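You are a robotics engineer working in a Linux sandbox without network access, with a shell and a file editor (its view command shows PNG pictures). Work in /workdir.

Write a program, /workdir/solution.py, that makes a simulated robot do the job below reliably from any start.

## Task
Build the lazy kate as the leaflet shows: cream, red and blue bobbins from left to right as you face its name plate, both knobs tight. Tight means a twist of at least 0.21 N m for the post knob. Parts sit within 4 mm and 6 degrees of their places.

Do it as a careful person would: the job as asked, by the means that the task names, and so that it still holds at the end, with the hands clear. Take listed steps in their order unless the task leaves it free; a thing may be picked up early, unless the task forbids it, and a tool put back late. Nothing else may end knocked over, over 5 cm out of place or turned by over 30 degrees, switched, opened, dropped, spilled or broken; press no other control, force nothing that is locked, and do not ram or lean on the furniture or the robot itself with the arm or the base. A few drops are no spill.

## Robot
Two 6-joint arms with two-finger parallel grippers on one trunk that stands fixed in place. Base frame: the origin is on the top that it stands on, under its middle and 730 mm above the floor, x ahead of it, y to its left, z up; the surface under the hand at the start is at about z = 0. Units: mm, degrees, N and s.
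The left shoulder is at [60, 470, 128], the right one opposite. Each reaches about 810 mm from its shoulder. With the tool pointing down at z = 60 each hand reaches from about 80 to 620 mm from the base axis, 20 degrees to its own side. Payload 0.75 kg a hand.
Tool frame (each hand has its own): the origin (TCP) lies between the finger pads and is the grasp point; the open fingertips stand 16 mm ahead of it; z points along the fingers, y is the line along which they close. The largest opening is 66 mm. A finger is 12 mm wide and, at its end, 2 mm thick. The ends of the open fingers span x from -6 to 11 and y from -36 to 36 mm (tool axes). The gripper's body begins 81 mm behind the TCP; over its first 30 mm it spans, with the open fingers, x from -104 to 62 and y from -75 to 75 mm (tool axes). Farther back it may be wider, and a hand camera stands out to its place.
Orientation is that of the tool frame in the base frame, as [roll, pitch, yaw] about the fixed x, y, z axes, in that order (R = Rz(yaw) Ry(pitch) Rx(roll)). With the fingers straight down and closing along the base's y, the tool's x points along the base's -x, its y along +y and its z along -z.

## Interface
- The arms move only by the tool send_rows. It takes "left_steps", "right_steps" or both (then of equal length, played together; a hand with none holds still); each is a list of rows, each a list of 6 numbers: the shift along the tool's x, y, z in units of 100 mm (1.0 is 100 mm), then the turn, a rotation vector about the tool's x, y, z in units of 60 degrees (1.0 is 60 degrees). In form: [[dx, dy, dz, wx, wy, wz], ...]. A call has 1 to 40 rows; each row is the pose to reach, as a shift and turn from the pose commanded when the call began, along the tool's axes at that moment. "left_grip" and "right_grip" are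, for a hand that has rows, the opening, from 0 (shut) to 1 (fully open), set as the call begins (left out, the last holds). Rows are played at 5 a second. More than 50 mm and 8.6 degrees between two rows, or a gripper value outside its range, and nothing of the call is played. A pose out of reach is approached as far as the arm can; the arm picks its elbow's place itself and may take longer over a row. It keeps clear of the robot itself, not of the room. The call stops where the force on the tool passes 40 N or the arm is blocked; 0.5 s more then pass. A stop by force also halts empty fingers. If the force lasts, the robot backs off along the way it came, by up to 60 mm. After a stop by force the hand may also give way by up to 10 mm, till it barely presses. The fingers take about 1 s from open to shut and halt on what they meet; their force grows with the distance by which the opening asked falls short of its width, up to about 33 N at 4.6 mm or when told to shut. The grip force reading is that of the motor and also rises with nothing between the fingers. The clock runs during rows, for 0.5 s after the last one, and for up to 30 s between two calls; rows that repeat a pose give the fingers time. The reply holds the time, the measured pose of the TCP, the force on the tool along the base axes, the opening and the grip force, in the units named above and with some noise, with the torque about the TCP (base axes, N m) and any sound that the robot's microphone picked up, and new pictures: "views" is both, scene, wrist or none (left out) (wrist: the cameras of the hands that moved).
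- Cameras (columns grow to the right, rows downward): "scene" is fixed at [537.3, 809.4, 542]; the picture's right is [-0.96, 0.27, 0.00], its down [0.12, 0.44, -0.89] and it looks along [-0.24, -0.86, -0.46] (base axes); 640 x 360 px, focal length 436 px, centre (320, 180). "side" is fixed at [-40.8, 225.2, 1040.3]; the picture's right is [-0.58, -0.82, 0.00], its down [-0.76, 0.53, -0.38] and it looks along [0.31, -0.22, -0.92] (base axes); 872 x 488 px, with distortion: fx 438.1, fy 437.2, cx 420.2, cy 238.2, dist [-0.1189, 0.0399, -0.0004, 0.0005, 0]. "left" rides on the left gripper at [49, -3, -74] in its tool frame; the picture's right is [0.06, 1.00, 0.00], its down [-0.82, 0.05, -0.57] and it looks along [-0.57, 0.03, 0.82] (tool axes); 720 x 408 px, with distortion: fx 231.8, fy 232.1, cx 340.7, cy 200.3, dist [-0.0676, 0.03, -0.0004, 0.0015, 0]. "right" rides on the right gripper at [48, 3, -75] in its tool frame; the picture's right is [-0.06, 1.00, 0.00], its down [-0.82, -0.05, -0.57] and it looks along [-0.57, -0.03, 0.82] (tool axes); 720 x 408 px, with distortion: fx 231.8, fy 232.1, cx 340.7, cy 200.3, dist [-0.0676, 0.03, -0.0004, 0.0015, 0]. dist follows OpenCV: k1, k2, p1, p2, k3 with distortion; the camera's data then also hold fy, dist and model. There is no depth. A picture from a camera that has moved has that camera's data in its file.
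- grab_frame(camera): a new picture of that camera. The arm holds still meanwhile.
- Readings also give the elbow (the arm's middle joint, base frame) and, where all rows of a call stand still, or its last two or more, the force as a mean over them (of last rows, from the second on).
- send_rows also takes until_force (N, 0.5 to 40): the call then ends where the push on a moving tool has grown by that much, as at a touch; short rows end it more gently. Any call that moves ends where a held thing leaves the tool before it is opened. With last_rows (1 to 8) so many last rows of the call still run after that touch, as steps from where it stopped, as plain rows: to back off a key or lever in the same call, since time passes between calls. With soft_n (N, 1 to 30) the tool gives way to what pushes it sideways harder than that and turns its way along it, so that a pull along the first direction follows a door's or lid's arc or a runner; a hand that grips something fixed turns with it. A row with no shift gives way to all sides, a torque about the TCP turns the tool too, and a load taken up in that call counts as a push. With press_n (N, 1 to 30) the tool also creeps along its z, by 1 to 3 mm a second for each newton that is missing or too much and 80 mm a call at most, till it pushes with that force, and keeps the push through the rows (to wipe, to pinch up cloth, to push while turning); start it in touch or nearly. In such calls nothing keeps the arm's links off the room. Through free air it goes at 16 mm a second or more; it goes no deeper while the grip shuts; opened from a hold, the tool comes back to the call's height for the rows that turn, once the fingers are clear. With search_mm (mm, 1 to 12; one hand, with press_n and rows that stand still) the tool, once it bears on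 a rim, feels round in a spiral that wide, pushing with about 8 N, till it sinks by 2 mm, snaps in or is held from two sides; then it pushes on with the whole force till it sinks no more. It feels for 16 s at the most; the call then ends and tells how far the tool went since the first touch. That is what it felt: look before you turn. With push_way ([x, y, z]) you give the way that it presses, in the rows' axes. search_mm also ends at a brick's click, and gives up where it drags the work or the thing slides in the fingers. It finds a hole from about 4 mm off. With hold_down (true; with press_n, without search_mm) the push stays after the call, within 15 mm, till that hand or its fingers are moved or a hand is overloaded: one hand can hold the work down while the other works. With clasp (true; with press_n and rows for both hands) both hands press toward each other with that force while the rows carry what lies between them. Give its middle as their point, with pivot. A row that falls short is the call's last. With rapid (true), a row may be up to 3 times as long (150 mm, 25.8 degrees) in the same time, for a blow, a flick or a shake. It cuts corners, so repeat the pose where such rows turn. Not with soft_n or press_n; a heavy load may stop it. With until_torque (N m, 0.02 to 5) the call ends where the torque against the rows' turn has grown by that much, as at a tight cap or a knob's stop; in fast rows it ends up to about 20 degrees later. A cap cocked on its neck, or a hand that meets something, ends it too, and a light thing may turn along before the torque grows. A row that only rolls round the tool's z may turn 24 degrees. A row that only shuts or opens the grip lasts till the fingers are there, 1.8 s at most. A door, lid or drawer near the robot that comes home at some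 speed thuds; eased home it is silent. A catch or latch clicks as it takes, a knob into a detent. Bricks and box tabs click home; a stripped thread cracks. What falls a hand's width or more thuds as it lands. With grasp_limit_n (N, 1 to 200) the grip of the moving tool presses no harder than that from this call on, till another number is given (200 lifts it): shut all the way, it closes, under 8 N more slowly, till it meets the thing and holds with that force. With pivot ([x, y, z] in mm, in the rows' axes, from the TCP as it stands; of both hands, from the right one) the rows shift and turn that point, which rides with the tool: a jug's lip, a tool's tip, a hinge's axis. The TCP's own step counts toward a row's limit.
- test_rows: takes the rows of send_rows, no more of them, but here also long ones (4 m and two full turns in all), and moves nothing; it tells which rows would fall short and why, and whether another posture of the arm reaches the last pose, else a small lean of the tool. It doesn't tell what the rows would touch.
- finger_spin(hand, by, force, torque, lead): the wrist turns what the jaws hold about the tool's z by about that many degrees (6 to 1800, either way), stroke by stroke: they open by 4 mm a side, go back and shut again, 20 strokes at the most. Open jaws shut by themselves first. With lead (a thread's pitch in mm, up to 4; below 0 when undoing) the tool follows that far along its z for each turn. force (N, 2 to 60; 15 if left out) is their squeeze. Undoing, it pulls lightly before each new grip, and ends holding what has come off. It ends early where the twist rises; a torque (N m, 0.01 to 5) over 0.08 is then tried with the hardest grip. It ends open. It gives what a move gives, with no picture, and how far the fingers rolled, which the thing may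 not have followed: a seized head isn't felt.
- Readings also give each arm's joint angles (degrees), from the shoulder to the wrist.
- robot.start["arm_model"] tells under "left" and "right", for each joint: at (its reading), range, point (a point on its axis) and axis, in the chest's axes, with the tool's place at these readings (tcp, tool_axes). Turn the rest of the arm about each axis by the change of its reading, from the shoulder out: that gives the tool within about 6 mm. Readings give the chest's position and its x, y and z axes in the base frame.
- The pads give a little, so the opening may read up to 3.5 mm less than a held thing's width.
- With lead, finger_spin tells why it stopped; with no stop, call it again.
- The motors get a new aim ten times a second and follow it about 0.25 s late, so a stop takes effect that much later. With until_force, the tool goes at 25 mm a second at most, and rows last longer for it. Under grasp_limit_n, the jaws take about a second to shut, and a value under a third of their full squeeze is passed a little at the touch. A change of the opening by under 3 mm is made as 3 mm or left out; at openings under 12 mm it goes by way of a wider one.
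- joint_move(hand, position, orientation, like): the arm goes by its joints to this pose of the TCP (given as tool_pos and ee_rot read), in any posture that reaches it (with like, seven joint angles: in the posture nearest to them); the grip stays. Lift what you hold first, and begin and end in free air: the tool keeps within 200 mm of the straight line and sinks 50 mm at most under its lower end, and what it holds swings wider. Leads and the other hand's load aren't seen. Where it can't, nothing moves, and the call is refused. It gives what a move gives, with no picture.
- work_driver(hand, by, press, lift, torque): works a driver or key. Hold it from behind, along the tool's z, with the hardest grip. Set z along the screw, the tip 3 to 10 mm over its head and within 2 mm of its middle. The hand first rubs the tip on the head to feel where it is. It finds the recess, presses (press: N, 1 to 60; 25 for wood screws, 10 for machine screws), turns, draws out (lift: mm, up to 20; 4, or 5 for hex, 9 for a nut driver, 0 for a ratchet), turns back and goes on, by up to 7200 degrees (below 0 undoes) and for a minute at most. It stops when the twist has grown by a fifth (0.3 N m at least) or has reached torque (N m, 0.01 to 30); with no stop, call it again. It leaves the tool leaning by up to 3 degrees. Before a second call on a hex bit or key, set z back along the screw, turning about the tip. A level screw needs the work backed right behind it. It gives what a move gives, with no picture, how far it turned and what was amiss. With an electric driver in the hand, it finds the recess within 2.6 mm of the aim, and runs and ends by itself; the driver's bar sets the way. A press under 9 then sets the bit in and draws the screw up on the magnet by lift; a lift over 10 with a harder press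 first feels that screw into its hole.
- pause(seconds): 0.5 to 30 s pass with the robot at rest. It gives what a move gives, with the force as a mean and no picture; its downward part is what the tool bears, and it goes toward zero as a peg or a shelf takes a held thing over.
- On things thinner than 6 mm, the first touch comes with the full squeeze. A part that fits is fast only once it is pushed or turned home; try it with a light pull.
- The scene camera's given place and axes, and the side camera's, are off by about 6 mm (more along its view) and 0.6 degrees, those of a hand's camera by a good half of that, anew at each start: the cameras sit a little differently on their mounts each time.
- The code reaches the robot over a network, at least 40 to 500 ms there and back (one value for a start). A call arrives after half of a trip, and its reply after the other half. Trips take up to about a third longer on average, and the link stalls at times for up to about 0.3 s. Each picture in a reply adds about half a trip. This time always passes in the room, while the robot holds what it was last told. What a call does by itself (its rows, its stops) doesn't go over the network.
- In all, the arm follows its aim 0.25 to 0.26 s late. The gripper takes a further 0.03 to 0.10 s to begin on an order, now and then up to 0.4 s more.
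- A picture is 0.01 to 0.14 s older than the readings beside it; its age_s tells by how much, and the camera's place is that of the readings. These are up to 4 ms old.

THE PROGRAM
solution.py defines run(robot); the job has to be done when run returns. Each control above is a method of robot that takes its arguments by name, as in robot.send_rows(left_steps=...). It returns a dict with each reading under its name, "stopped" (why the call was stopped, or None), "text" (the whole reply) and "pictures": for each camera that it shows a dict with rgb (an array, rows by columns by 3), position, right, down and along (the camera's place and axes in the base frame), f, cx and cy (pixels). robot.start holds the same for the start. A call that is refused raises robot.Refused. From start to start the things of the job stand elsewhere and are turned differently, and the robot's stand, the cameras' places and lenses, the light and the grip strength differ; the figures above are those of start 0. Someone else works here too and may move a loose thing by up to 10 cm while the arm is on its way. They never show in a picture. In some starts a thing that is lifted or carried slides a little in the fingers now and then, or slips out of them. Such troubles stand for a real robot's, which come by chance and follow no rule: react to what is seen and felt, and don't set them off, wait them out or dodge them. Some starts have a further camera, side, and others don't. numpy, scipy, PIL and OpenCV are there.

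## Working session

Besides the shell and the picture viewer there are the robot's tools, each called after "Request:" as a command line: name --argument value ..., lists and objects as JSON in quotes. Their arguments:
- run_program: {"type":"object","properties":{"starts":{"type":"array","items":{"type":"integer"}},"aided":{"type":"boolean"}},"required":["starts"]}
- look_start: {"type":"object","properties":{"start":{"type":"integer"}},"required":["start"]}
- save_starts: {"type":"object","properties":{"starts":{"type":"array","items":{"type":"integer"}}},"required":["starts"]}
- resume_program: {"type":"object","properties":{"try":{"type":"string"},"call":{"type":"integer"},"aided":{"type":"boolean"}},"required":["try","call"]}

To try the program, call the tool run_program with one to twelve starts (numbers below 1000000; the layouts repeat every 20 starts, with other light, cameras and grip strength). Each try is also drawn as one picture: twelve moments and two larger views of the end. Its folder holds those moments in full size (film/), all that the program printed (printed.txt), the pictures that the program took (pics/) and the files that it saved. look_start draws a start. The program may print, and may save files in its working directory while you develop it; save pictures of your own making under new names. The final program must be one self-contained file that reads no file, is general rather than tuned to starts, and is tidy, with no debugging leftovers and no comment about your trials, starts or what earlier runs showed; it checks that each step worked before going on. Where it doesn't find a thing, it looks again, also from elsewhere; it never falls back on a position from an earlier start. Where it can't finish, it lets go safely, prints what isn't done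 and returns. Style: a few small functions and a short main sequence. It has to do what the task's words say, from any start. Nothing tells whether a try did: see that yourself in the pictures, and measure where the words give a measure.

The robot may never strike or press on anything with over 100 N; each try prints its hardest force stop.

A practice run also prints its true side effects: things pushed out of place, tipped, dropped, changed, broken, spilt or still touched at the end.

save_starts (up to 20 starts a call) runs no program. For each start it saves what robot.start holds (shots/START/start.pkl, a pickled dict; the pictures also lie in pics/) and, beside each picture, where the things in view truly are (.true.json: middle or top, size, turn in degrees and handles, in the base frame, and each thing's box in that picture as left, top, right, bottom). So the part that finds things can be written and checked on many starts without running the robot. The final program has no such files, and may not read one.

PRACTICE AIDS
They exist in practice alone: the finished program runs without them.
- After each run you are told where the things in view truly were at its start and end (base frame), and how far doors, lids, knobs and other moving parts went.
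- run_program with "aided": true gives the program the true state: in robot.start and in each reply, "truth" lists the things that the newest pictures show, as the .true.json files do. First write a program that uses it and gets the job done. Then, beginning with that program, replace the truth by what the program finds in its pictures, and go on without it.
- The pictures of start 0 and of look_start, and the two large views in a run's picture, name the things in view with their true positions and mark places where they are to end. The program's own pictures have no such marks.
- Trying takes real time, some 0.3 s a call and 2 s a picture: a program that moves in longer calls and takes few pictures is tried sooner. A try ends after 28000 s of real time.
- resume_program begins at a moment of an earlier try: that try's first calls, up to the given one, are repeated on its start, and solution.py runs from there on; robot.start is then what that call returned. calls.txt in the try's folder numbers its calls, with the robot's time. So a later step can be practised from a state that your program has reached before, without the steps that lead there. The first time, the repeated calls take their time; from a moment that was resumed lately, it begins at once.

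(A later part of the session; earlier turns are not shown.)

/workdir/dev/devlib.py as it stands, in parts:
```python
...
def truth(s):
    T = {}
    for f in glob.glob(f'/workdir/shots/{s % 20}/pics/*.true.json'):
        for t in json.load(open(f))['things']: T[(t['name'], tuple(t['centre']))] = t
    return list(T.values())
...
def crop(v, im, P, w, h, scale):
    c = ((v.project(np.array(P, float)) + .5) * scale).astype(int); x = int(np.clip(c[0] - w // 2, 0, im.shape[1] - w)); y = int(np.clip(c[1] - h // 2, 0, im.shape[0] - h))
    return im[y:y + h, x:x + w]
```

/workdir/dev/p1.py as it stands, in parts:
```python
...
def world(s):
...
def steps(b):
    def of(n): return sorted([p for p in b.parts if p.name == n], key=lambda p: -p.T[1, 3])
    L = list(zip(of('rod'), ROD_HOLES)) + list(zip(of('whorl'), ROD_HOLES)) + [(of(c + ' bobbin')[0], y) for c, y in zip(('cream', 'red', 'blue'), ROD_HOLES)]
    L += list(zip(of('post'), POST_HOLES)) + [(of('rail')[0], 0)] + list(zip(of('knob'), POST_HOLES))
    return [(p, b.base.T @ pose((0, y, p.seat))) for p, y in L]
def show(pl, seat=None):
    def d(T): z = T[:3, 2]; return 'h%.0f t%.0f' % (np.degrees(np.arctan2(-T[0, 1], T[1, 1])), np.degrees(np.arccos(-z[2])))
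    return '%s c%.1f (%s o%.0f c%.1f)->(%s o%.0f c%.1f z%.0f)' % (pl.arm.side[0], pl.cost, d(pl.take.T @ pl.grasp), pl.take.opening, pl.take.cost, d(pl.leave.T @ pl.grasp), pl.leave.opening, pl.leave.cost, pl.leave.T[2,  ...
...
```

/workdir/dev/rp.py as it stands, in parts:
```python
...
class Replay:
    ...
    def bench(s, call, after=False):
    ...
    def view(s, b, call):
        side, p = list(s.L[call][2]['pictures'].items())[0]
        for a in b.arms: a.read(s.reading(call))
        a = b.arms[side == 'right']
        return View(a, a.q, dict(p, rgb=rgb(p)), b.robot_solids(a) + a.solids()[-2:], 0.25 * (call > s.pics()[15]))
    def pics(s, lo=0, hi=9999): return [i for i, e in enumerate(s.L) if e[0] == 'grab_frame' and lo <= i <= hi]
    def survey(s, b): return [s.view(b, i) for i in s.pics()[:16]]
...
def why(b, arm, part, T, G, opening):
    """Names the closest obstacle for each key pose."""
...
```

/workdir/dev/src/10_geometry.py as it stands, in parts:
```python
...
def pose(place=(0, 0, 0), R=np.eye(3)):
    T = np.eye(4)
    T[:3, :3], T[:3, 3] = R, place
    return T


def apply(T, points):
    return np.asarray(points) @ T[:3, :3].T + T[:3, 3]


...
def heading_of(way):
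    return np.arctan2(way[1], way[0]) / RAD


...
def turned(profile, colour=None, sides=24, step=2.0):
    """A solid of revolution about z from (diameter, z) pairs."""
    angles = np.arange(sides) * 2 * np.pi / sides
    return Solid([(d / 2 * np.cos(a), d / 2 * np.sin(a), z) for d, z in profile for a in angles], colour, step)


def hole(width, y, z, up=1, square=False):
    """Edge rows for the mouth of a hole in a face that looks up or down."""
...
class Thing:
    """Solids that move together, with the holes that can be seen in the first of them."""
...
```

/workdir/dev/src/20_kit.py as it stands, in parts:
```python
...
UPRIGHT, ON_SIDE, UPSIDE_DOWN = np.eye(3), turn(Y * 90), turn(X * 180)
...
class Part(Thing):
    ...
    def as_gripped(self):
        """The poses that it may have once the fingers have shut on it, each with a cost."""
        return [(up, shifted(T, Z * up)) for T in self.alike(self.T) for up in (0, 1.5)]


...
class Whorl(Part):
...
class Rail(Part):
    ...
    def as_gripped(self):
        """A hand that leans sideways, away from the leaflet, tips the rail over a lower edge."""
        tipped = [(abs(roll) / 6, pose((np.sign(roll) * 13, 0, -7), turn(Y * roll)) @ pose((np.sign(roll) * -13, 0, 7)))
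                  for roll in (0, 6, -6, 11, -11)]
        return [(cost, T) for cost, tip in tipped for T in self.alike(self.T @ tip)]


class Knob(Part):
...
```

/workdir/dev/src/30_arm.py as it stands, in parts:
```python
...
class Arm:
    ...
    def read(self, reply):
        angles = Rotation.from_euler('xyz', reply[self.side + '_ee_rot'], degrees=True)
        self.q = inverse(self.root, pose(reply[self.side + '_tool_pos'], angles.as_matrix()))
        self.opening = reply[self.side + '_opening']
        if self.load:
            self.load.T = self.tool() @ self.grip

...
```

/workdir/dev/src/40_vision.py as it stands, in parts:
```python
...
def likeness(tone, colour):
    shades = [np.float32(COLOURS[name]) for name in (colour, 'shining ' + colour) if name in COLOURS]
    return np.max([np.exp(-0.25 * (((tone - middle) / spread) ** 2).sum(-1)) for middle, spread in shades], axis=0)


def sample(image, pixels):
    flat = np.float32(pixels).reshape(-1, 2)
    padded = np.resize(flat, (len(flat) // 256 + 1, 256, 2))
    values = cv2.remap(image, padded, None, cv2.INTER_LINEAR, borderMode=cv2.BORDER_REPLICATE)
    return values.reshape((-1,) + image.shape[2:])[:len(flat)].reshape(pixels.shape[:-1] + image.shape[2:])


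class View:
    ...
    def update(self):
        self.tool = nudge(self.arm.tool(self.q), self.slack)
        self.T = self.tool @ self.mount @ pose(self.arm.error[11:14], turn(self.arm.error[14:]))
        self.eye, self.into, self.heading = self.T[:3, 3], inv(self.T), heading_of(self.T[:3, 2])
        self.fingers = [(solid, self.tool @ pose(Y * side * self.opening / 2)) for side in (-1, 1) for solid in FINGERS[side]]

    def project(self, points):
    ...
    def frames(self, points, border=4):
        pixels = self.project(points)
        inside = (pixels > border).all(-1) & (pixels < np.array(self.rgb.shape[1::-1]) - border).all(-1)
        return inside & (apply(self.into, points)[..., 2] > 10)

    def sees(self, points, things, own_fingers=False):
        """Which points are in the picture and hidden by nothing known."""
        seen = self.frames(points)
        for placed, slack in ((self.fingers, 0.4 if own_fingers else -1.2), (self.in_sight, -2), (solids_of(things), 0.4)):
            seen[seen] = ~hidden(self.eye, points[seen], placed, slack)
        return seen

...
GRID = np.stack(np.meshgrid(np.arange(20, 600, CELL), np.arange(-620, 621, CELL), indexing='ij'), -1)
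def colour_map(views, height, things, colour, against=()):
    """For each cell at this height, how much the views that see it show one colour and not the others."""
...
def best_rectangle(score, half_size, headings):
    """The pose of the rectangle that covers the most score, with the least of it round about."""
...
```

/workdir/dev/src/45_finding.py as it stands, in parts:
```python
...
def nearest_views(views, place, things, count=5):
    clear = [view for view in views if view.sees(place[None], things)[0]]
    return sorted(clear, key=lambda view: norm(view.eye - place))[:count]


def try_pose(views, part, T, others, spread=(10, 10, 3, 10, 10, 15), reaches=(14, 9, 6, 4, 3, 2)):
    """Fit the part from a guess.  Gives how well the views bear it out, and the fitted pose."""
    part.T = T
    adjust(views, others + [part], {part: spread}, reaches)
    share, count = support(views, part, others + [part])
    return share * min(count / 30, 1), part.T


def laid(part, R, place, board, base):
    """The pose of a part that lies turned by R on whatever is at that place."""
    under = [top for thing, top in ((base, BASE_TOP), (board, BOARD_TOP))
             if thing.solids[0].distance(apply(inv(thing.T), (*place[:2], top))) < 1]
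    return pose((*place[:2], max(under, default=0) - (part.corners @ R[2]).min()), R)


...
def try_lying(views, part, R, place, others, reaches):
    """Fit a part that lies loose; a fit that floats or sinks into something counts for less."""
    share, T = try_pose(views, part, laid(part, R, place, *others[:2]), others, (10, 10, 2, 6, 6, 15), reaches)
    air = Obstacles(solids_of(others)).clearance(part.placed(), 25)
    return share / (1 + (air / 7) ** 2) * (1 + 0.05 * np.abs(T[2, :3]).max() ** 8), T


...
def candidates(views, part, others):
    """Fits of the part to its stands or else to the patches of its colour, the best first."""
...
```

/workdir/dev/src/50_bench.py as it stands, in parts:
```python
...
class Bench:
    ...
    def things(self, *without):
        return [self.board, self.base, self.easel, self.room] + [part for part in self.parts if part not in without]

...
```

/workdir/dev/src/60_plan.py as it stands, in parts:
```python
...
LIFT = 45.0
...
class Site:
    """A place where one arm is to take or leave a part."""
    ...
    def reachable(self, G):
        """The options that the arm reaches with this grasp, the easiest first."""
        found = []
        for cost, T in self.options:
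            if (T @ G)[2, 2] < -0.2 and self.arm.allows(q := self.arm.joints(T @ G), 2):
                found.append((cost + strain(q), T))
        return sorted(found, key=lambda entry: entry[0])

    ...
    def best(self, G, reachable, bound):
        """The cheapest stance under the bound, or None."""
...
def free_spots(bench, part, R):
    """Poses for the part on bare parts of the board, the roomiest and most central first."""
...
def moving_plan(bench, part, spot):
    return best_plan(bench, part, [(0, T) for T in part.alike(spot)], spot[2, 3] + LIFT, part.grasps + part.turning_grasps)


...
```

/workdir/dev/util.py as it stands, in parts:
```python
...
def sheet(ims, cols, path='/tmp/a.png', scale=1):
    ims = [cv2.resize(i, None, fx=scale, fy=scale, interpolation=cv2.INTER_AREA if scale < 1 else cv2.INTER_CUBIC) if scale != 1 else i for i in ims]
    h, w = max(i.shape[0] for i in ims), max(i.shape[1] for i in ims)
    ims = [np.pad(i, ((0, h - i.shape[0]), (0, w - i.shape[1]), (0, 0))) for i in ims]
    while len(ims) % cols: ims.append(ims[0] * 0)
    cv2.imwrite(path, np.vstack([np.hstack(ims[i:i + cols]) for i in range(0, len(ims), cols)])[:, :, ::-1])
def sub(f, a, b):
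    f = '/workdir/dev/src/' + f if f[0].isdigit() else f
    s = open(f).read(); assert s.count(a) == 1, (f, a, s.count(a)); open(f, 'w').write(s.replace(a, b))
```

```bash
cd /workdir/dev; export OMP_NUM_THREADS=1; cat > t11.py <<'E'
from rp import *
R = Replay('011_start53'); b = R.bench(36); V = R.survey(b)
P = np.array([133., -107, 9]); ims = []
for v in V:
    if v.frames(P[None])[0]:
        print(norm(v.eye - P).round(), v.sees(P[None], b.things())[0], v.heading.round())
        ims.append(crop(v, cv2.resize(v.rgb, None, fx=4, fy=4, interpolation=cv2.INTER_CUBIC), P, 280, 280, 4))
sheet(ims, 4)
k = Knob()
for sh, T in candidates(V, k, b.things()): print(round(sh, 2), T[:3, 3], T[2, 2])
print(try_lying(nearest_views(V, P, b.things()), k, UPSIDE_DOWN, P, b.things(), (7,5,3,2)))
sc = colour_map(V, 9-2+9+5, b.things(), 'black'); i = int((133-20)/4); j = int((-107+620)/4); print((sc[i-6:i+7, j-6:j+7]*10).round().astype(int))
E
python3 t11.py; grep -h "found\|closer" ../runs/011*/trace.txt | awk '{print $3,$4,$5,$6}' | sed 's/\[.*//' | awk '{k=$1" "$2; v=($NF); a[k]=a[k]" "v} END{for(k in a) print k":"a[k]}' | cut -c1-260;  grep -h "confirm" ../runs/011*/trace.txt | sed 's/ bobbin//' | awk '{k=$4; a[k]=a[k]" "$5} END{for(k in a) print k":"a[k]}'
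```

```text
437.0 True -95.0
704.0 True -89.0
358.0 True -48.0
347.0 True -84.0
335.0 True 88.0
537.0 False 105.0
527.0 True 91.0
0.16 [375.65  76.18  21.72] -0.013266692100374467
0.07 [351.44 587.5    9.5 ] 0.9998367195561215
0.07 [591.33 341.19   8.74] 0.999933063113126
0.06 [363.95 102.47  16.94] 0.9996496181604486
0.0 [156. 448.   9.] 1.0
(np.float64(0.5687916192155839), array([[   1.  ,    0.04,    0.06,  131.34],
       [   0.04,   -1.  ,   -0.02, -107.87],
       [   0.06,    0.02,   -1.  ,    9.39],
       [   0.  ,    0.  ,    0.  ,    1.  ]]))
[[1 1 1 1 1 1 1 1 1 1 1 1 1]
 [1 1 1 1 1 1 1 1 1 1 1 1 1]
 [1 1 1 1 1 1 1 1 1 1 1 1 1]
 [1 1 1 1 1 2 2 1 1 1 1 1 1]
 [1 1 1 1 3 3 2 3 2 1 1 1 1]
 [1 1 1 2 2 1 1 1 3 2 2 1 1]
 [1 1 1 3 1 1 0 1 2 3 2 2 1]
 [1 1 1 3 3 1 0 1 3 3 2 2 1]
 [1 1 1 2 5 2 1 2 4 2 3 1 1]
 [1 1 2 1 3 5 5 5 3 3 1 1 1]
 [1 1 1 1 1 1 1 2 1 1 1 1 1]
 [1 1 1 1 1 1 1 1 1 1 1 1 1]
 [1 1 1 1 1 1 1 1 1 1 1 1 1]]
found rod: 0.74 0.72 0.76 0.73 0.73 0.73 0.72 0.77 0.73 0.71 0.67 0.69 0.71 0.75 0.78 0.74 0.73 0.74
found rail: 0.89 0.85 0.47 0.84 0.42 1.00 0.89 0.87 0.91 0.91 0.94
closer rail: 0.61
closer cream: 0.26 0.09 0.28 0.20 0.01 0.10 0.25 0.13 0.09 0.14 0.27 0.11 0.25 0.11 0.14 0.25 0.27 0.12 0.26 0.23 0.13 0.00 0.24 0.10
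closer whorl: 0.00 0.00 0.00 0.00 0.00 0.00 0.00 0.00 0.02 0.00 0.00 0.00 0.00 0.00 0.00 0.00 0.00 0.00 0.00
found red: 0.77 0.65 0.68 0.72 0.73 0.66
found blue: 0.60 0.50 0.52 0.50 0.68 0.59
closer blue: 0.07
found knob: 0.76 0.63 0.59 0.59 0.73 0.61 0.70 0.58 0.78 0.73 0.80
found whorl: 0.89 0.85 0.79 0.96 0.87 0.88 0.82 0.88 0.85 0.78 0.92 0.80 0.78 0.90 0.84 0.81 0.79 0.93 0.84 0.84
found cream: 0.70 0.72 0.74 0.49 0.58 0.58
found post: 0.67 0.77 0.71 0.80 0.75 0.82 0.80 0.82 0.71 0.78 0.76 0.82
whorl: 0.75 0.75 0.74 0.76 0.82 0.05 0.75 0.58 0.57 0.79 0.77 0.84
rod: 0.83 0.71 0.67 0.70 0.68 0.78 0.76 0.63 0.67 0.83 0.80 0.80
red: 0.77 0.81
rail: 0.46 0.94 0.86 0.90 0.95 0.97 0.98
cream: 0.77 0.76 0.58
knob: 0.76 0.65 0.72
post: 0.77 0.79
blue: 0.80 0.70
```

View /tmp/a.png

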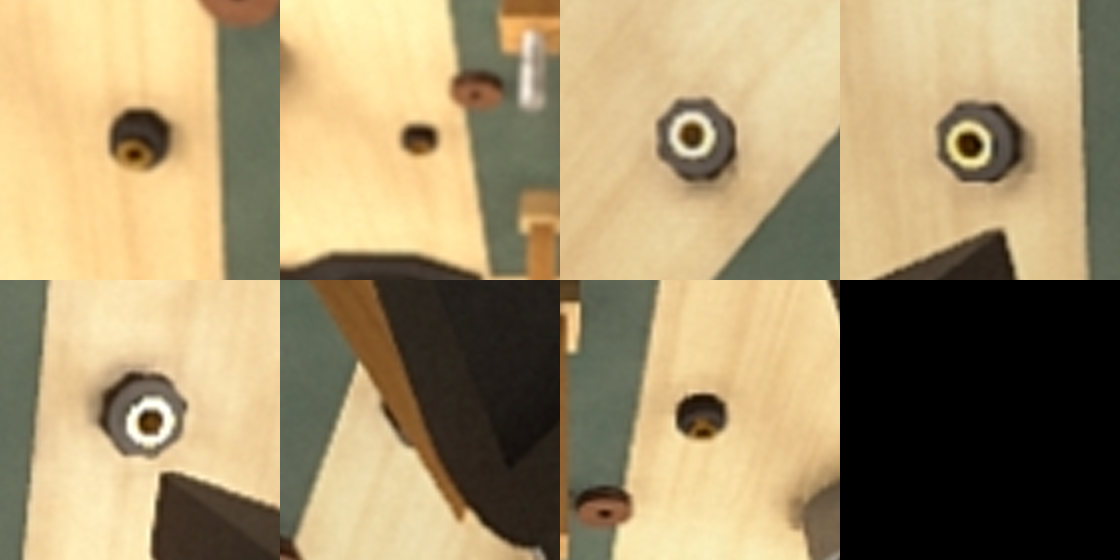

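```bash
cd /workdir/dev; export OMP_NUM_THREADS=1; cat t8.py; cat > t12.py <<'E'
from rp import *
def say(*a): pass
def rank(score, half, P, headings=[0]):
    score = score.copy(); first = None
    for k in range(12):
        T = best_rectangle(score, half, headings)
        if min(norm(T[:2, 3] - p[:2]) for p in P) < 14: return k
        score[(np.abs((GRID - T[:2, 3]) @ T[:2, :2]) < half + 6).all(-1)] = np.median(score)
    return 99
for run in sys.argv[1:]:
    R = Replay(run); b = R.bench(36); V = R.survey(b); s = int(run.split('start')[1]); out = []
    tr = [(t['name'].split()[-1], np.array(t['centre'])) for t in truth(s)]
    for name, part in (('knob', Knob()), ('whorl', Whorl())):
        for n, P in tr:
            if n != name: continue
            others = [t for t in b.things() if not (t in b.parts and (norm(t.T[:2, 3] - P[:2]) < 14 or (name == 'whorl' and t.name == 'knob')))]
            h = -part.corners[:, 2].min(); half = np.abs(part.corners[:, :2]).max(0); z = 7 + h + 5
            a = colour_map(V, z, others, part.colour); c = colour_map(V, z, others, part.colour, ['green', 'table'])
            out.append('%s %d %d %d' % (name[0], rank(a, half, [P]), rank((a + c) / 2, half, [P]), rank(c, half, [P])))
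    print(run, out)
E
(python3 t12.py 011_start53 011_start40 011_start41 & python3 t12.py 011_start46 011_start47 011_start49; wait)
```

```text
from t2 import *
FIX = Thing('robot', [turned([(125, 0), (125, 120)], step=8), turned([(70, 120), (70, 900)], step=12)])
for run in sys.argv[1:]:
    L, arms, views, board, base = cached(run); t0 = time.time()
    easel = make_easel(); easel.T = board.T
    for v in views: v.in_sight += v.arm.solids(v.q)[-2:] + [(s, a.true_root()) for a in arms for s in ARM_FOOT]
    tr = truth(int(run.split('start')[1])); tb = [t for t in tr if 'kit board' in t['name']][0]; off = board.T[:3, 3] - np.r_[tb['centre'][:2], 0]
    things = [board, base, easel, make_room()]; out = []
    for p in [Post(), Post(), Rod(), Rod(), Rod(), Bobbin('red'), Bobbin('blue'), Bobbin('cream'), Rail(), Whorl(), Whorl(), Whorl(), Knob(), Knob()]:
        F = candidates(views, p, things); p.T = F[0][1]; p.straighten(); things.append(p); ok = F[0][0] > SURE
        rec = [f[0] for f in F if f is F[0] or min(norm(apply(inv(board.T), f[1][:3, 3]) + np.r_[tb['centre'][:2], 0] - t['centre']) for t in tr if t['name'].split()[-1] == p.name.split()[-1]) > 15]
        c = [t for t in tr if t['name'].split()[-1] == p.name.split()[-1] and (p.name[-6:] != 'bobbin' or p.colour in t['name'])]
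        P = (inv(board.T) @ p.T)[:3, 3] + np.r_[tb['centre'][:2], 0]
        t = min(c, key=lambda t: norm(t['centre'] - P)); e = P - t['centre']; tilt = np.degrees(np.arccos(p.T[2, 2]))
        out.append('%s%s %.2f/%.2f e%.0f t%.0f/%d' % (p.name[:4], '' if ok else '!!', rec[0], (rec + [0])[1], norm(e), tilt, t['tilt']))
    print(run[4:], '%.0fs' % (time.time() - t0), ' | '.join(out))
011_start53 ['k 0 0 0', 'k 6 10 99', 'w 0 0 0', 'w 0 0 0', 'w 0 0 0']
011_start40 ['k 0 0 0', 'k 0 0 0', 'w 0 0 0', 'w 0 0 0', 'w 0 0 0']
011_start41 ['k 0 0 0', 'k 0 0 0', 'w 0 0 0', 'w 0 0 0', 'w 0 0 0']
011_start46 ['k 0 0 0', 'k 0 0 0', 'w 0 0 0', 'w 0 0 0', 'w 0 0 0']
011_start47 ['k 0 1 5', 'k 0 0 0', 'w 0 0 0', 'w 0 0 0', 'w 0 0 0']
011_start49 ['k 0 0 0', 'k 0 0 0', 'w 0 0 0', 'w 0 0 0', 'w 0 0 0']
```

```bash
cd /workdir/dev; export OMP_NUM_THREADS=1; cat > t13.py <<'E'
from rp import *
def say(*a): pass
for run in sys.argv[1:]:
    R = Replay(run); b = R.bench(36); V = R.survey(b)
    ks = [p for p in b.parts if p.name == 'knob']
    if run.endswith('53'):
        k = Knob(); k.T = pose((131.3, -107.9, 9), UPSIDE_DOWN); ks.append(k)
    for k in ks:
        z = 9 if k.T[2, 2] > 0 else -3
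        P = apply(k.T, [(10.3 * np.cos(a), 10.3 * np.sin(a), z) for a in np.arange(12) * np.pi / 6])
        out = []
        for v in nearest_views(V, k.T[:3, 3], b.things(k), 5):
            t = np.median(sample(v.tone, v.project(P)), axis=0); out.append('%s %.2f' % (t.round(2), likeness(t, 'black')))
        print(run, k.T[:3, 3].round(), ' '.join(out))
E
(python3 t13.py 011_start53 011_start40 011_start41 & python3 t13.py 011_start46 011_start47 011_start49; wait) | sed 's/  */ /g'
```

```text
011_start53 [279. 417. 18.] [ 0.15 0.08 -0.14] 0.73 [ 0.16 0.05 -0.15] 0.86 [ 0.19 0.01 -0.57] 0.96 [ 0.2 -0. -0.51] 0.93 [ 0.24 -0.05 -0.29] 0.61
011_start53 [ 131. -108. 9.] [0.18 0.05 0.17] 0.71 [ 0.2 -0.02 -0.04] 0.79 [0.19 0.03 0.01] 0.84 [ 0.31 -0.21 -0.39] 0.03 [ 0.31 -0.15 -0.33] 0.06
011_start40 [ 314. -173. 17.] [ 0.14 0.1 -0.07] 0.59 [ 0.18 0.06 -0.55] 0.93 [ 0.19 0.02 -0.49] 0.99 [ 0.18 0.03 -0.34] 0.98 [0.15 0.05 0.09] 0.66
011_start40 [223. 297. 19.] [ 0.18 0.07 -0.19] 0.88 [ 0.2 0.01 -0.33] 0.96
011_start41 [203. 349. 21.] [0.16 0.05 0.11] 0.68 [ 0.19 0.03 -0.13] 0.93 [ 0.23 -0.09 -0.12] 0.44 [ 0.22 -0.02 -0.37] 0.82 [ 0.21 -0.1 -0.34] 0.51
011_start41 [ 160. -198. 15.] [ 0.29 -0.18 -0.46] 0.07 [ 0.34 -0.31 -0.46] 0.00 [ 0.32 -0.29 -0.42] 0.00 [ 0.29 -0.31 -0.15] 0.00 [ 0.29 -0.35 -0.1 ] 0.00
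011_start46 [ 350. -229. 17.] [ 0.15 0.09 -0.31] 0.76 [ 0.18 0.05 -0.64] 0.92 [ 0.22 -0.02 -0.57] 0.78 [0.15 0.02 0.08] 0.68 [ 0.21 0. -0.49] 0.93
011_start46 [200. 358. 17.] [ 0.17 0.07 -0.12] 0.82 [0.15 0.07 0.04] 0.67 [ 0.17 0.05 -0.2 ] 0.91 [ 0.18 -0.01 -0.11] 0.86 [ 0.22 -0.01 -0.34] 0.83
011_start47 [ 303. -246. 18.] [ 0.17 0.06 -0.47] 0.92 [ 0.2 -0.01 -0.56] 0.89 [ 0.2 -0.01 -0.43] 0.94 [0.14 0.07 0.2 ] 0.51 [ 0.16 0.07 -0.21] 0.82
011_start47 [182. 309. 17.] [0.17 0.04 0.13] 0.72 [ 0.2 -0.01 -0.25] 0.89 [ 0.2 -0.01 -0.06] 0.84 [ 0.24 -0.04 -0.08] 0.60 [ 0.2 -0.14 0.05] 0.27
011_start49 [222. -65. 17.] [0.16 0.09 0.25] 0.52 [ 0.15 0.06 -0.06] 0.75 [0.16 0.07 0.04] 0.70 [ 0.15 0.08 -0.23] 0.75 [ 0.18 0.04 -0.37] 0.99
011_start49 [264. 353. 18.] [ 0.17 0.05 -0.22] 0.90 [ 0.15 0.07 -0.04] 0.71 [ 0.17 0.05 -0.49] 0.96 [ 0.17 0.04 -0.34] 0.94 [ 0.17 0. -0.42] 0.92
```

```bash
cd /workdir/dev; export OMP_NUM_THREADS=1; cat > t14.py <<'E'
from rp import *
def say(*a): pass
import re
cases = []
for run in ['011_start41', '011_start47', '011_start49']:
    R = Replay(run); cur = None
    for line in open(f'/workdir/runs/{run}/trace.txt'):
        w = line.split()
        if len(w) < 3: continue
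        if w[2] == 'PLAN': cur = ' '.join(w[3:5]) if w[4] == 'bobbin' else None
        if cur and w[2] in ('measure', 'seated') and len([c for c in cases if c[0] == (run, cur, w[2])]) < 1:
            c = int(w[0]); b = R.bench(c); V = [R.view(b, k) for k in R.pics(0, c)[-2:]]
            cases.append(((run, cur, w[2]), b, V, of := [p for p in b.parts if p.name == cur][0]))
def test(D=55.5, t=3, d=52, L=46, show=False):
    out = []
    for key, b, V, p in cases:
        solids = [turned([(D, (L - t) * s), (D, L * s)], 'wood') for s in (1, -1)] + [turned([(d, t - L), (d, L - t)], p.colour)]
        q = Thing('b', solids, [hole(10, 0, L * s, s) for s in (1, -1)])
        for v in V: v.slack[:] = 0; v.update()
        out.append(try_pose(V, q, p.T, b.things(p), (3, 3, 3, 2, 2, 1), (6, 4, 3, 2, 2))[0])
    return np.round(np.mean(out), 3), np.round(out, 2) if show else ''
print(len(cases), test(show=True))
for t in (3.5, 4, 5): print('t', t, test(t=t))
for D in (54, 54.5, 55, 56): print('D', D, test(D=D, t=4))
for d in (51, 51.5, 52.5, 53): print('d', d, test(d=d, t=4, D=55))
for L in (45, 45.5, 46.5): print('L', L, test(L=L, t=4, D=55))
E
python3 t14.py
```

```text
14 (np.float64(0.587), array([0.5 , 0.64, 0.51, 0.57, 0.59, 0.57, 0.48, 0.7 , 0.55, 0.64, 0.61, 0.67, 0.51, 0.67]))
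t 3.5 (np.float64(0.607), '')
t 4 (np.float64(0.622), '')
t 5 (np.float64(0.638), '')
D 54 (np.float64(0.579), '')
D 54.5 (np.float64(0.612), '')
D 55 (np.float64(0.623), '')
D 56 (np.float64(0.611), '')
d 51 (np.float64(0.554), '')
d 51.5 (np.float64(0.593), '')
d 52.5 (np.float64(0.64), '')
d 53 (np.float64(0.629), '')
L 45 (np.float64(0.634), '')
L 45.5 (np.float64(0.633), '')
L 46.5 (np.float64(0.609), '')
```

```bash
cd /workdir/dev; export OMP_NUM_THREADS=1; python3 - <<'E'
s = open('t14.py').read(); s = s[:s.index('print(len(cases)')]
s += '''
for t in (4.5, 5, 6): print('t', t, test(t=t, D=55, d=52.6))
for L in (45, 45.5): print('L', L, test(L=L, t=4.5, D=55, d=52.6), test(L=L, t=4, D=55, d=52.6))
for d in (52.3, 53): print('d', d, test(d=d, t=5, D=55))
print(test(D=55.3, t=5, d=52.6, show=True))
'''
open('t14.py', 'w').write(s)
E
python3 t14.py
```

```text
t 4.5 (np.float64(0.657), '')
t 5 (np.float64(0.669), '')
t 6 (np.float64(0.65), '')
L 45 (np.float64(0.666), '') (np.float64(0.647), '')
L 45.5 (np.float64(0.672), '') (np.float64(0.646), '')
d 52.3 (np.float64(0.66), '')
d 53 (np.float64(0.673), '')
(np.float64(0.673), array([0.57, 0.7 , 0.58, 0.62, 0.69, 0.64, 0.65, 0.73, 0.65, 0.69, 0.7 , 0.75, 0.66, 0.8 ]))
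```

```bash
cd /workdir/dev; export OMP_NUM_THREADS=1; cat util.py | head -30; python3 - <<'E'
from util import sub
sub('20_kit', """turned([(55.5, 43 * s), (55.5, 46 * s)], 'wood') for s in (1, -1)] + [turned([(52, -43), (52, 43)], colour)]""",
    """turned([(55.2, 41 * s), (55.2, 46 * s)], 'wood') for s in (1, -1)] + [turned([(52.8, -41), (52.8, 41)], colour)]""")
sub('40_vision', """    'shining brown': ((0.36, -0.04, 0.25), (0.04, 0.045, 0.25))}""",
    """    'shining brown': ((0.36, -0.04, 0.25), (0.04, 0.045, 0.25)), 'shining black': ((0.3, -0.23, -0.35), (0.025, 0.07, 0.2))}""")
E
(python3 t12.py 011_start53 011_start40 011_start41 & python3 t12.py 011_start46 011_start47 011_start49; wait)
```

```text
import pickle, glob, json, os, re, cv2, numpy as np
def load(run):
    d = run if run.startswith('/') else '/workdir/runs/' + run
    L = pickle.load(open(d + '/log.pkl', 'rb'))
    js = {}
    for f in sorted(glob.glob(d + '/pics/*.json')):
        if 'true' in f: continue
        j = json.load(open(f)); cam = f.split('_')[-1][:-5]
        js.setdefault((cam, tuple(j['position']), j.get('age_s')), []).append(f[:-5] + '.png')
    for n, kw, r in L:
        for c, p in (r.get('pictures') or {}).items():
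            k = (c, tuple(np.round(p['position'], 1)), p.get('age_s'))
            if js.get(k): p['file'] = js[k].pop(0)
    return L
def rgb(p): return cv2.imread(p['file'])[:, :, ::-1].copy()
def sheet(ims, cols, path='/tmp/a.png', scale=1):
    ims = [cv2.resize(i, None, fx=scale, fy=scale, interpolation=cv2.INTER_AREA if scale < 1 else cv2.INTER_CUBIC) if scale != 1 else i for i in ims]
    h, w = max(i.shape[0] for i in ims), max(i.shape[1] for i in ims)
    ims = [np.pad(i, ((0, h - i.shape[0]), (0, w - i.shape[1]), (0, 0))) for i in ims]
    while len(ims) % cols: ims.append(ims[0] * 0)
    cv2.imwrite(path, np.vstack([np.hstack(ims[i:i + cols]) for i in range(0, len(ims), cols)])[:, :, ::-1])
def sub(f, a, b):
    f = '/workdir/dev/src/' + f if f[0].isdigit() else f
    s = open(f).read(); assert s.count(a) == 1, (f, a, s.count(a)); open(f, 'w').write(s.replace(a, b))
011_start53 ['k 0 0 0', 'k 6 10 99', 'w 0 0 0', 'w 0 0 0', 'w 0 0 0']
011_start40 ['k 0 0 0', 'k 0 0 0', 'w 0 0 0', 'w 0 0 0', 'w 0 0 0']
011_start41 ['k 0 0 0', 'k 0 0 0', 'w 0 0 0', 'w 0 0 0', 'w 0 0 0']
011_start46 ['k 0 0 0', 'k 0 0 0', 'w 0 0 0', 'w 0 0 0', 'w 0 0 0']
011_start47 ['k 0 1 5', 'k 0 0 0', 'w 0 0 0', 'w 0 0 0', 'w 0 0 0']
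011_start49 ['k 0 0 0', 'k 0 0 0', 'w 0 0 0', 'w 0 0 0', 'w 0 0 0']Traceback (most recent call last):
  File "<stdin>", line 2, in <module>
  File "/workdir/dev/util.py", line 24, in sub
    s = open(f).read(); assert s.count(a) == 1, (f, a, s.count(a)); open(f, 'w').write(s.replace(a, b))
        ~~~~^^^
FileNotFoundError: [Errno 2] No such file or directory: '/workdir/dev/src/20_kit'
```

```bash
cd /workdir/dev; export OMP_NUM_THREADS=1; sed -i "s#f = '/workdir/dev/src/' + f if f\[0\].isdigit() else f#f = glob.glob('/workdir/dev/src/' + f + '*')[0] if f[0].isdigit() else f#" util.py; python3 - <<'E'
from util import sub
sub('20', """turned([(55.5, 43 * s), (55.5, 46 * s)], 'wood') for s in (1, -1)] + [turned([(52, -43), (52, 43)], colour)]""",
    """turned([(55.2, 41 * s), (55.2, 46 * s)], 'wood') for s in (1, -1)] + [turned([(52.8, -41), (52.8, 41)], colour)]""")
sub('40', """    'shining brown': ((0.36, -0.04, 0.25), (0.04, 0.045, 0.25))}""",
    """    'shining brown': ((0.36, -0.04, 0.25), (0.04, 0.045, 0.25)), 'shining black': ((0.3, -0.23, -0.35), (0.025, 0.07, 0.2))}""")
E
(python3 t12.py 011_start53 011_start40 011_start41 & python3 t12.py 011_start46 011_start47 011_start49; wait)
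cat > t15.py <<'E'
from p1 import *
from rp import why
b = world(13)
for p, seat in steps(b):
    if p.name != 'knob' or p.T[2, 2] > 0: p.T = seat; p.fitted = True
    else: k = p; ks = seat
print(k.T)
for arm in b.arms:
    site = Site(b, arm, k, k.as_gripped(), k.T[2, 3] + LIFT)
    for G, c in k.turning_grasps:
        L = site.reachable(G); st = site.best(G, L, 99)
        if L: print(arm.side, G[:3, 2].round(2), G[:3, 3].round(1), len(L), st and (round(st.cost, 1), heading_of((st.T @ G)[:3, 2]).round(), st.opening), '' if st else why(b, arm, k, L[0][1], G, 35))
E
python3 t15.py
```

```text
011_start46 ['k 0 0 0', 'k 0 0 0', 'w 0 0 0', 'w 0 0 0', 'w 0 0 0']
011_start47 ['k 11 0 5', 'k 0 0 0', 'w 0 0 0', 'w 0 0 0', 'w 0 0 0']
011_start49 ['k 0 0 0', 'k 0 0 0', 'w 0 0 0', 'w 0 0 0', 'w 0 0 0']
011_start53 ['k 0 0 0', 'k 99 99 99', 'w 0 0 0', 'w 0 0 0', 'w 0 0 0']
011_start40 ['k 0 0 0', 'k 0 0 0', 'w 0 0 0', 'w 0 0 0', 'w 0 0 0']
011_start41 ['k 0 0 0', 'k 6 0 0', 'w 0 0 0', 'w 0 0 0', 'w 0 0 0']
[[  -0.03   -1.      0.    134.  ]
 [  -1.      0.03    0.   -107.  ]
 [  -0.      0.     -1.      9.  ]
 [   0.      0.      0.      1.  ]]
left [-0.71  0.    0.71] [ 4.2  0.  -6.9] 20 (np.float64(6.4), np.float64(-122.0), 35.0) 
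left [-0.71  0.    0.71] [ 6.7  0.  -9.4] 20 (np.float64(4.9), np.float64(-107.0), 35.0) 
left [0.82 0.   0.57] [-10.5   0.    0.5] 17 None room1/7:-38.9 room2/8:-27.2 room0/5:-24.0 | room1/4:-27.9 room2/8:-25.7 room1/7:-25.3 | room2/8:-25.7 room1/5:-21.9 room1/7:-20.2
left [0.82 0.   0.57] [-13.4   0.   -1.5] 17 None room1/7:-38.6 room2/8:-26.8 room1/5:-22.1 | room1/4:-27.2 room1/7:-23.3 room2/8:-23.2 | room2/8:-27.1 room1/7:-22.6 room1/5:-22.1
left [0.71 0.   0.71] [-9.9  0.  -1.2] 20 None base0/5:-15.2 board1/5:-6.7 red bobbin0/7:-3.4 | red bobbin2/5:-16.7 rail0/7:1.1 rod0/5:4.2 | red bobbin2/5:4.3 base0/5:4.8 rail0/7:6.1
left [0.71 0.   0.71] [-12.4   0.   -3.7] 20 None base0/5:-15.8 rail0/7:-4.8 board1/5:-4.3 | red bobbin2/5:-19.2 rail0/7:1.9 rod0/5:3.1 | red bobbin2/5:1.9 rail0/7:6.1 base0/5:7.2
left [0.57 0.   0.82] [-9.   0.  -2.9] 24 (np.float64(5.4), np.float64(-107.0), 35.0) 
left [0.57 0.   0.82] [-11.    0.   -5.8] 24 (np.float64(4.0), np.float64(-107.0), 35.0) 
right [-0.71  0.    0.71] [ 4.2  0.  -6.9] 36 (np.float64(3.1), np.float64(28.0), 45.0) 
right [-0.71  0.    0.71] [ 6.7  0.  -9.4] 36 (np.float64(1.6), np.float64(28.0), 45.0) 
right [0.82 0.   0.57] [-10.5   0.    0.5] 36 None room1/7:-44.3 room1/5:-42.3 room2/7:-29.6 | room1/5:-45.5 room2/7:-27.4 room1/7:-25.3 | room1/5:-55.9 room2/7:-30.4 room2/8:-29.0
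right [0.82 0.   0.57] [-13.4   0.   -1.5] 36 None room1/5:-44.3 room1/7:-43.9 room2/7:-30.0 | room1/5:-48.4 room2/7:-27.4 room1/7:-23.3 | room1/5:-53.2 room2/7:-30.4 room2/8:-28.1
right [0.71 0.   0.71] [-9.9  0.  -1.2] 40 (np.float64(5.6), np.float64(28.0), 45.0) 
right [0.71 0.   0.71] [-12.4   0.   -3.7] 42 (np.float64(3.4), np.float64(28.0), 45.0) 
right [0.57 0.   0.82] [-9.   0.  -2.9] 44 (np.float64(2.1), np.float64(28.0), 45.0) 
right [0.57 0.   0.82] [-11.    0.   -5.8] 44 (np.float64(0.6), np.float64(28.0), 45.0) 
```

```bash
cd /workdir/dev; export OMP_NUM_THREADS=1; python3 - <<'E'
from util import sub
sub('40', """, 'shining black': ((0.3, -0.23, -0.35), (0.025, 0.07, 0.2))}""", "}")
E
cat > t15.py <<'E'
from p1 import *
from rp import why
b = world(13)
for p, seat in steps(b):
    if p.name != 'knob' or p.T[2, 2] > 0: p.T = seat; p.fitted = True
    else: k = p; ks = seat
now = k.T
spots = free_spots(b, k, ON_SIDE); print(len(spots))
for spot in spots[:40]:
    k.T = now; t = time.time(); pl = moving_plan(b, k, spot); k.T = spot
    on = moving_plan(b, k, laid(k, UPRIGHT, spot[:3, 3], b.board, b.base))
    print(spot[:3, 3].round(), heading_of(spot[:3, 2]).round(), pl and show(pl), '|', on and show(on), '%.1f' % (time.time() - t))
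E
python3 t15.py
```

```text
376
[205. -40.  22.] 0.0 r c6.5 (h-152 t45 o45 c3.4)->(h0 t47 o45 c2.2 z22) | None 1.4
[205. -40.  22.] 180.0 None | None 1.4
[205.  20.  22.] 0.0 None | None 1.5
[205.  20.  22.] 180.0 None | None 1.5
[205. -40.  22.] 135.0 None | r c2.1 (h135 t45 o45 c0.9)->(h-45 t45 o45 c1.2 z18) 0.8
[205. -40.  22.] -135.0 None | r c2.5 (h-135 t47 o45 c1.3)->(h-45 t45 o45 c1.2 z18) 1.1
[ 205. -100.   22.] 0.0 r c4.9 (h-152 t35 o45 c0.6)->(h0 t56 o45 c3.2 z22) | None 1.2
[ 205. -100.   22.] 180.0 None | r c1.5 (h180 t45 o45 c0.5)->(h-0 t45 o45 c1.0 z18) 1.2
[205.  20.  22.] 135.0 None | l c3.1 (h135 t45 o45 c2.0)->(h-30 t45 o45 c1.1 z18) 1.2
[205.  20.  22.] -135.0 None | l c2.5 (h-135 t45 o45 c1.4)->(h-30 t45 o45 c1.1 z18) 0.9
[205. -40.  22.] 90.0 r c14.6 (h-152 t45 o45 c5.6)->(h90 t45 o35 c9.0 z22) | r c8.0 (h90 t45 o35 c2.1)->(h30 t55 o45 c4.8 z18) 1.0
[205. -40.  22.] -90.0 None | r c12.4 (h-90 t45 o35 c6.5)->(h30 t55 o45 c4.8 z18) 0.8
[ 205. -100.   22.] 135.0 None | r c2.7 (h135 t38 o45 c0.3)->(h15 t55 o45 c2.2 z18) 0.9
[ 205. -100.   22.] -135.0 None | r c2.7 (h-135 t47 o45 c1.7)->(h-0 t45 o45 c1.0 z18) 1.1
[205.  20.  22.] 90.0 None | l c11.6 (h90 t45 o35 c5.9)->(h-45 t55 o45 c4.6 z18) 0.9
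[205.  20.  22.] -90.0 None | None 0.7
[205.  80.  22.] 0.0 l c8.6 (h73 t35 o35 c4.0)->(h-0 t56 o45 c3.5 z22) | None 1.4
[205.  80.  22.] 180.0 None | l c2.9 (h180 t38 o45 c0.5)->(h-15 t55 o45 c2.1 z18) 1.2
[ 205. -100.   22.] 90.0 r c12.8 (h-152 t45 o45 c3.4)->(h90 t45 o35 c8.5 z22) | r c3.4 (h90 t38 o45 c1.0)->(h15 t55 o45 c2.2 z18) 0.8
[ 205. -100.   22.] -90.0 r c12.0 (h28 t45 o45 c3.1)->(h90 t47 o35 c4.4 z22) | r c7.4 (h-90 t35 o35 c4.9)->(h15 t55 o45 c2.2 z18) 1.1
[205. -40.  22.] 45.0 r c4.5 (h-152 t35 o45 c0.6)->(h45 t56 o45 c2.8 z22) | None 1.0
[205. -40.  22.] -45.0 r c5.4 (h-152 t45 o45 c3.4)->(h-45 t45 o45 c1.2 z22) | None 1.0
[205.  20.  22.] 45.0 r c5.6 (h-152 t45 o45 c3.4)->(h45 t45 o45 c1.3 z22) | None 1.0
[205.  20.  22.] -45.0 l c9.7 (h73 t35 o35 c4.0)->(h-45 t55 o45 c4.5 z22) | None 1.3
[205.  80.  22.] 135.0 None | l c2.6 (h135 t47 o45 c1.6)->(h-15 t45 o45 c1.0 z18) 1.0
[205.  80.  22.] -135.0 None | l c1.8 (h-135 t47 o45 c0.8)->(h-15 t45 o45 c1.0 z18) 0.6
[455.  20.  22.] 0.0 None | None 1.0
[455.  20.  22.] 45.0 r c9.6 (h-152 t45 o45 c3.4)->(h45 t52 o35 c5.4 z22) | None 0.9
[455.  20.  22.] 90.0 None | l c7.8 (h90 t38 o45 c1.5)->(h-75 t55 o45 c5.2 z18) 0.8
[455.  20.  22.] 135.0 None | None 0.7
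[455.  20.  22.] 180.0 None | None 0.6
[455.  20.  22.] -135.0 None | None 0.7
[455.  20.  22.] -90.0 None | r c6.7 (h-90 t38 o45 c1.4)->(h75 t55 o45 c4.2 z18) 0.7
[455.  20.  22.] -45.0 None | None 0.9
[ 205. -100.   22.] 45.0 r c5.3 (h-152 t35 o45 c0.6)->(h45 t56 o45 c3.6 z22) | None 1.0
[ 205. -100.   22.] -45.0 r c4.0 (h-152 t35 o45 c0.6)->(h-45 t56 o45 c2.3 z22) | r c8.6 (h-45 t45 o35 c5.4)->(h15 t55 o45 c2.1 z18) 0.9
[205.  80.  22.] 90.0 None | l c9.3 (h90 t35 o35 c6.9)->(h-15 t55 o45 c2.1 z18) 1.0
[205.  80.  22.] -90.0 None | l c3.7 (h-90 t38 o45 c1.3)->(h-15 t55 o45 c2.1 z18) 0.6
[205. 140.  22.] 0.0 l c6.4 (h73 t35 o35 c4.0)->(h0 t56 o45 c1.3 z22) | None 1.1
[205. 140.  22.] 180.0 None | l c1.6 (h180 t47 o45 c0.5)->(h-0 t45 o45 c1.2 z18) 0.9
```

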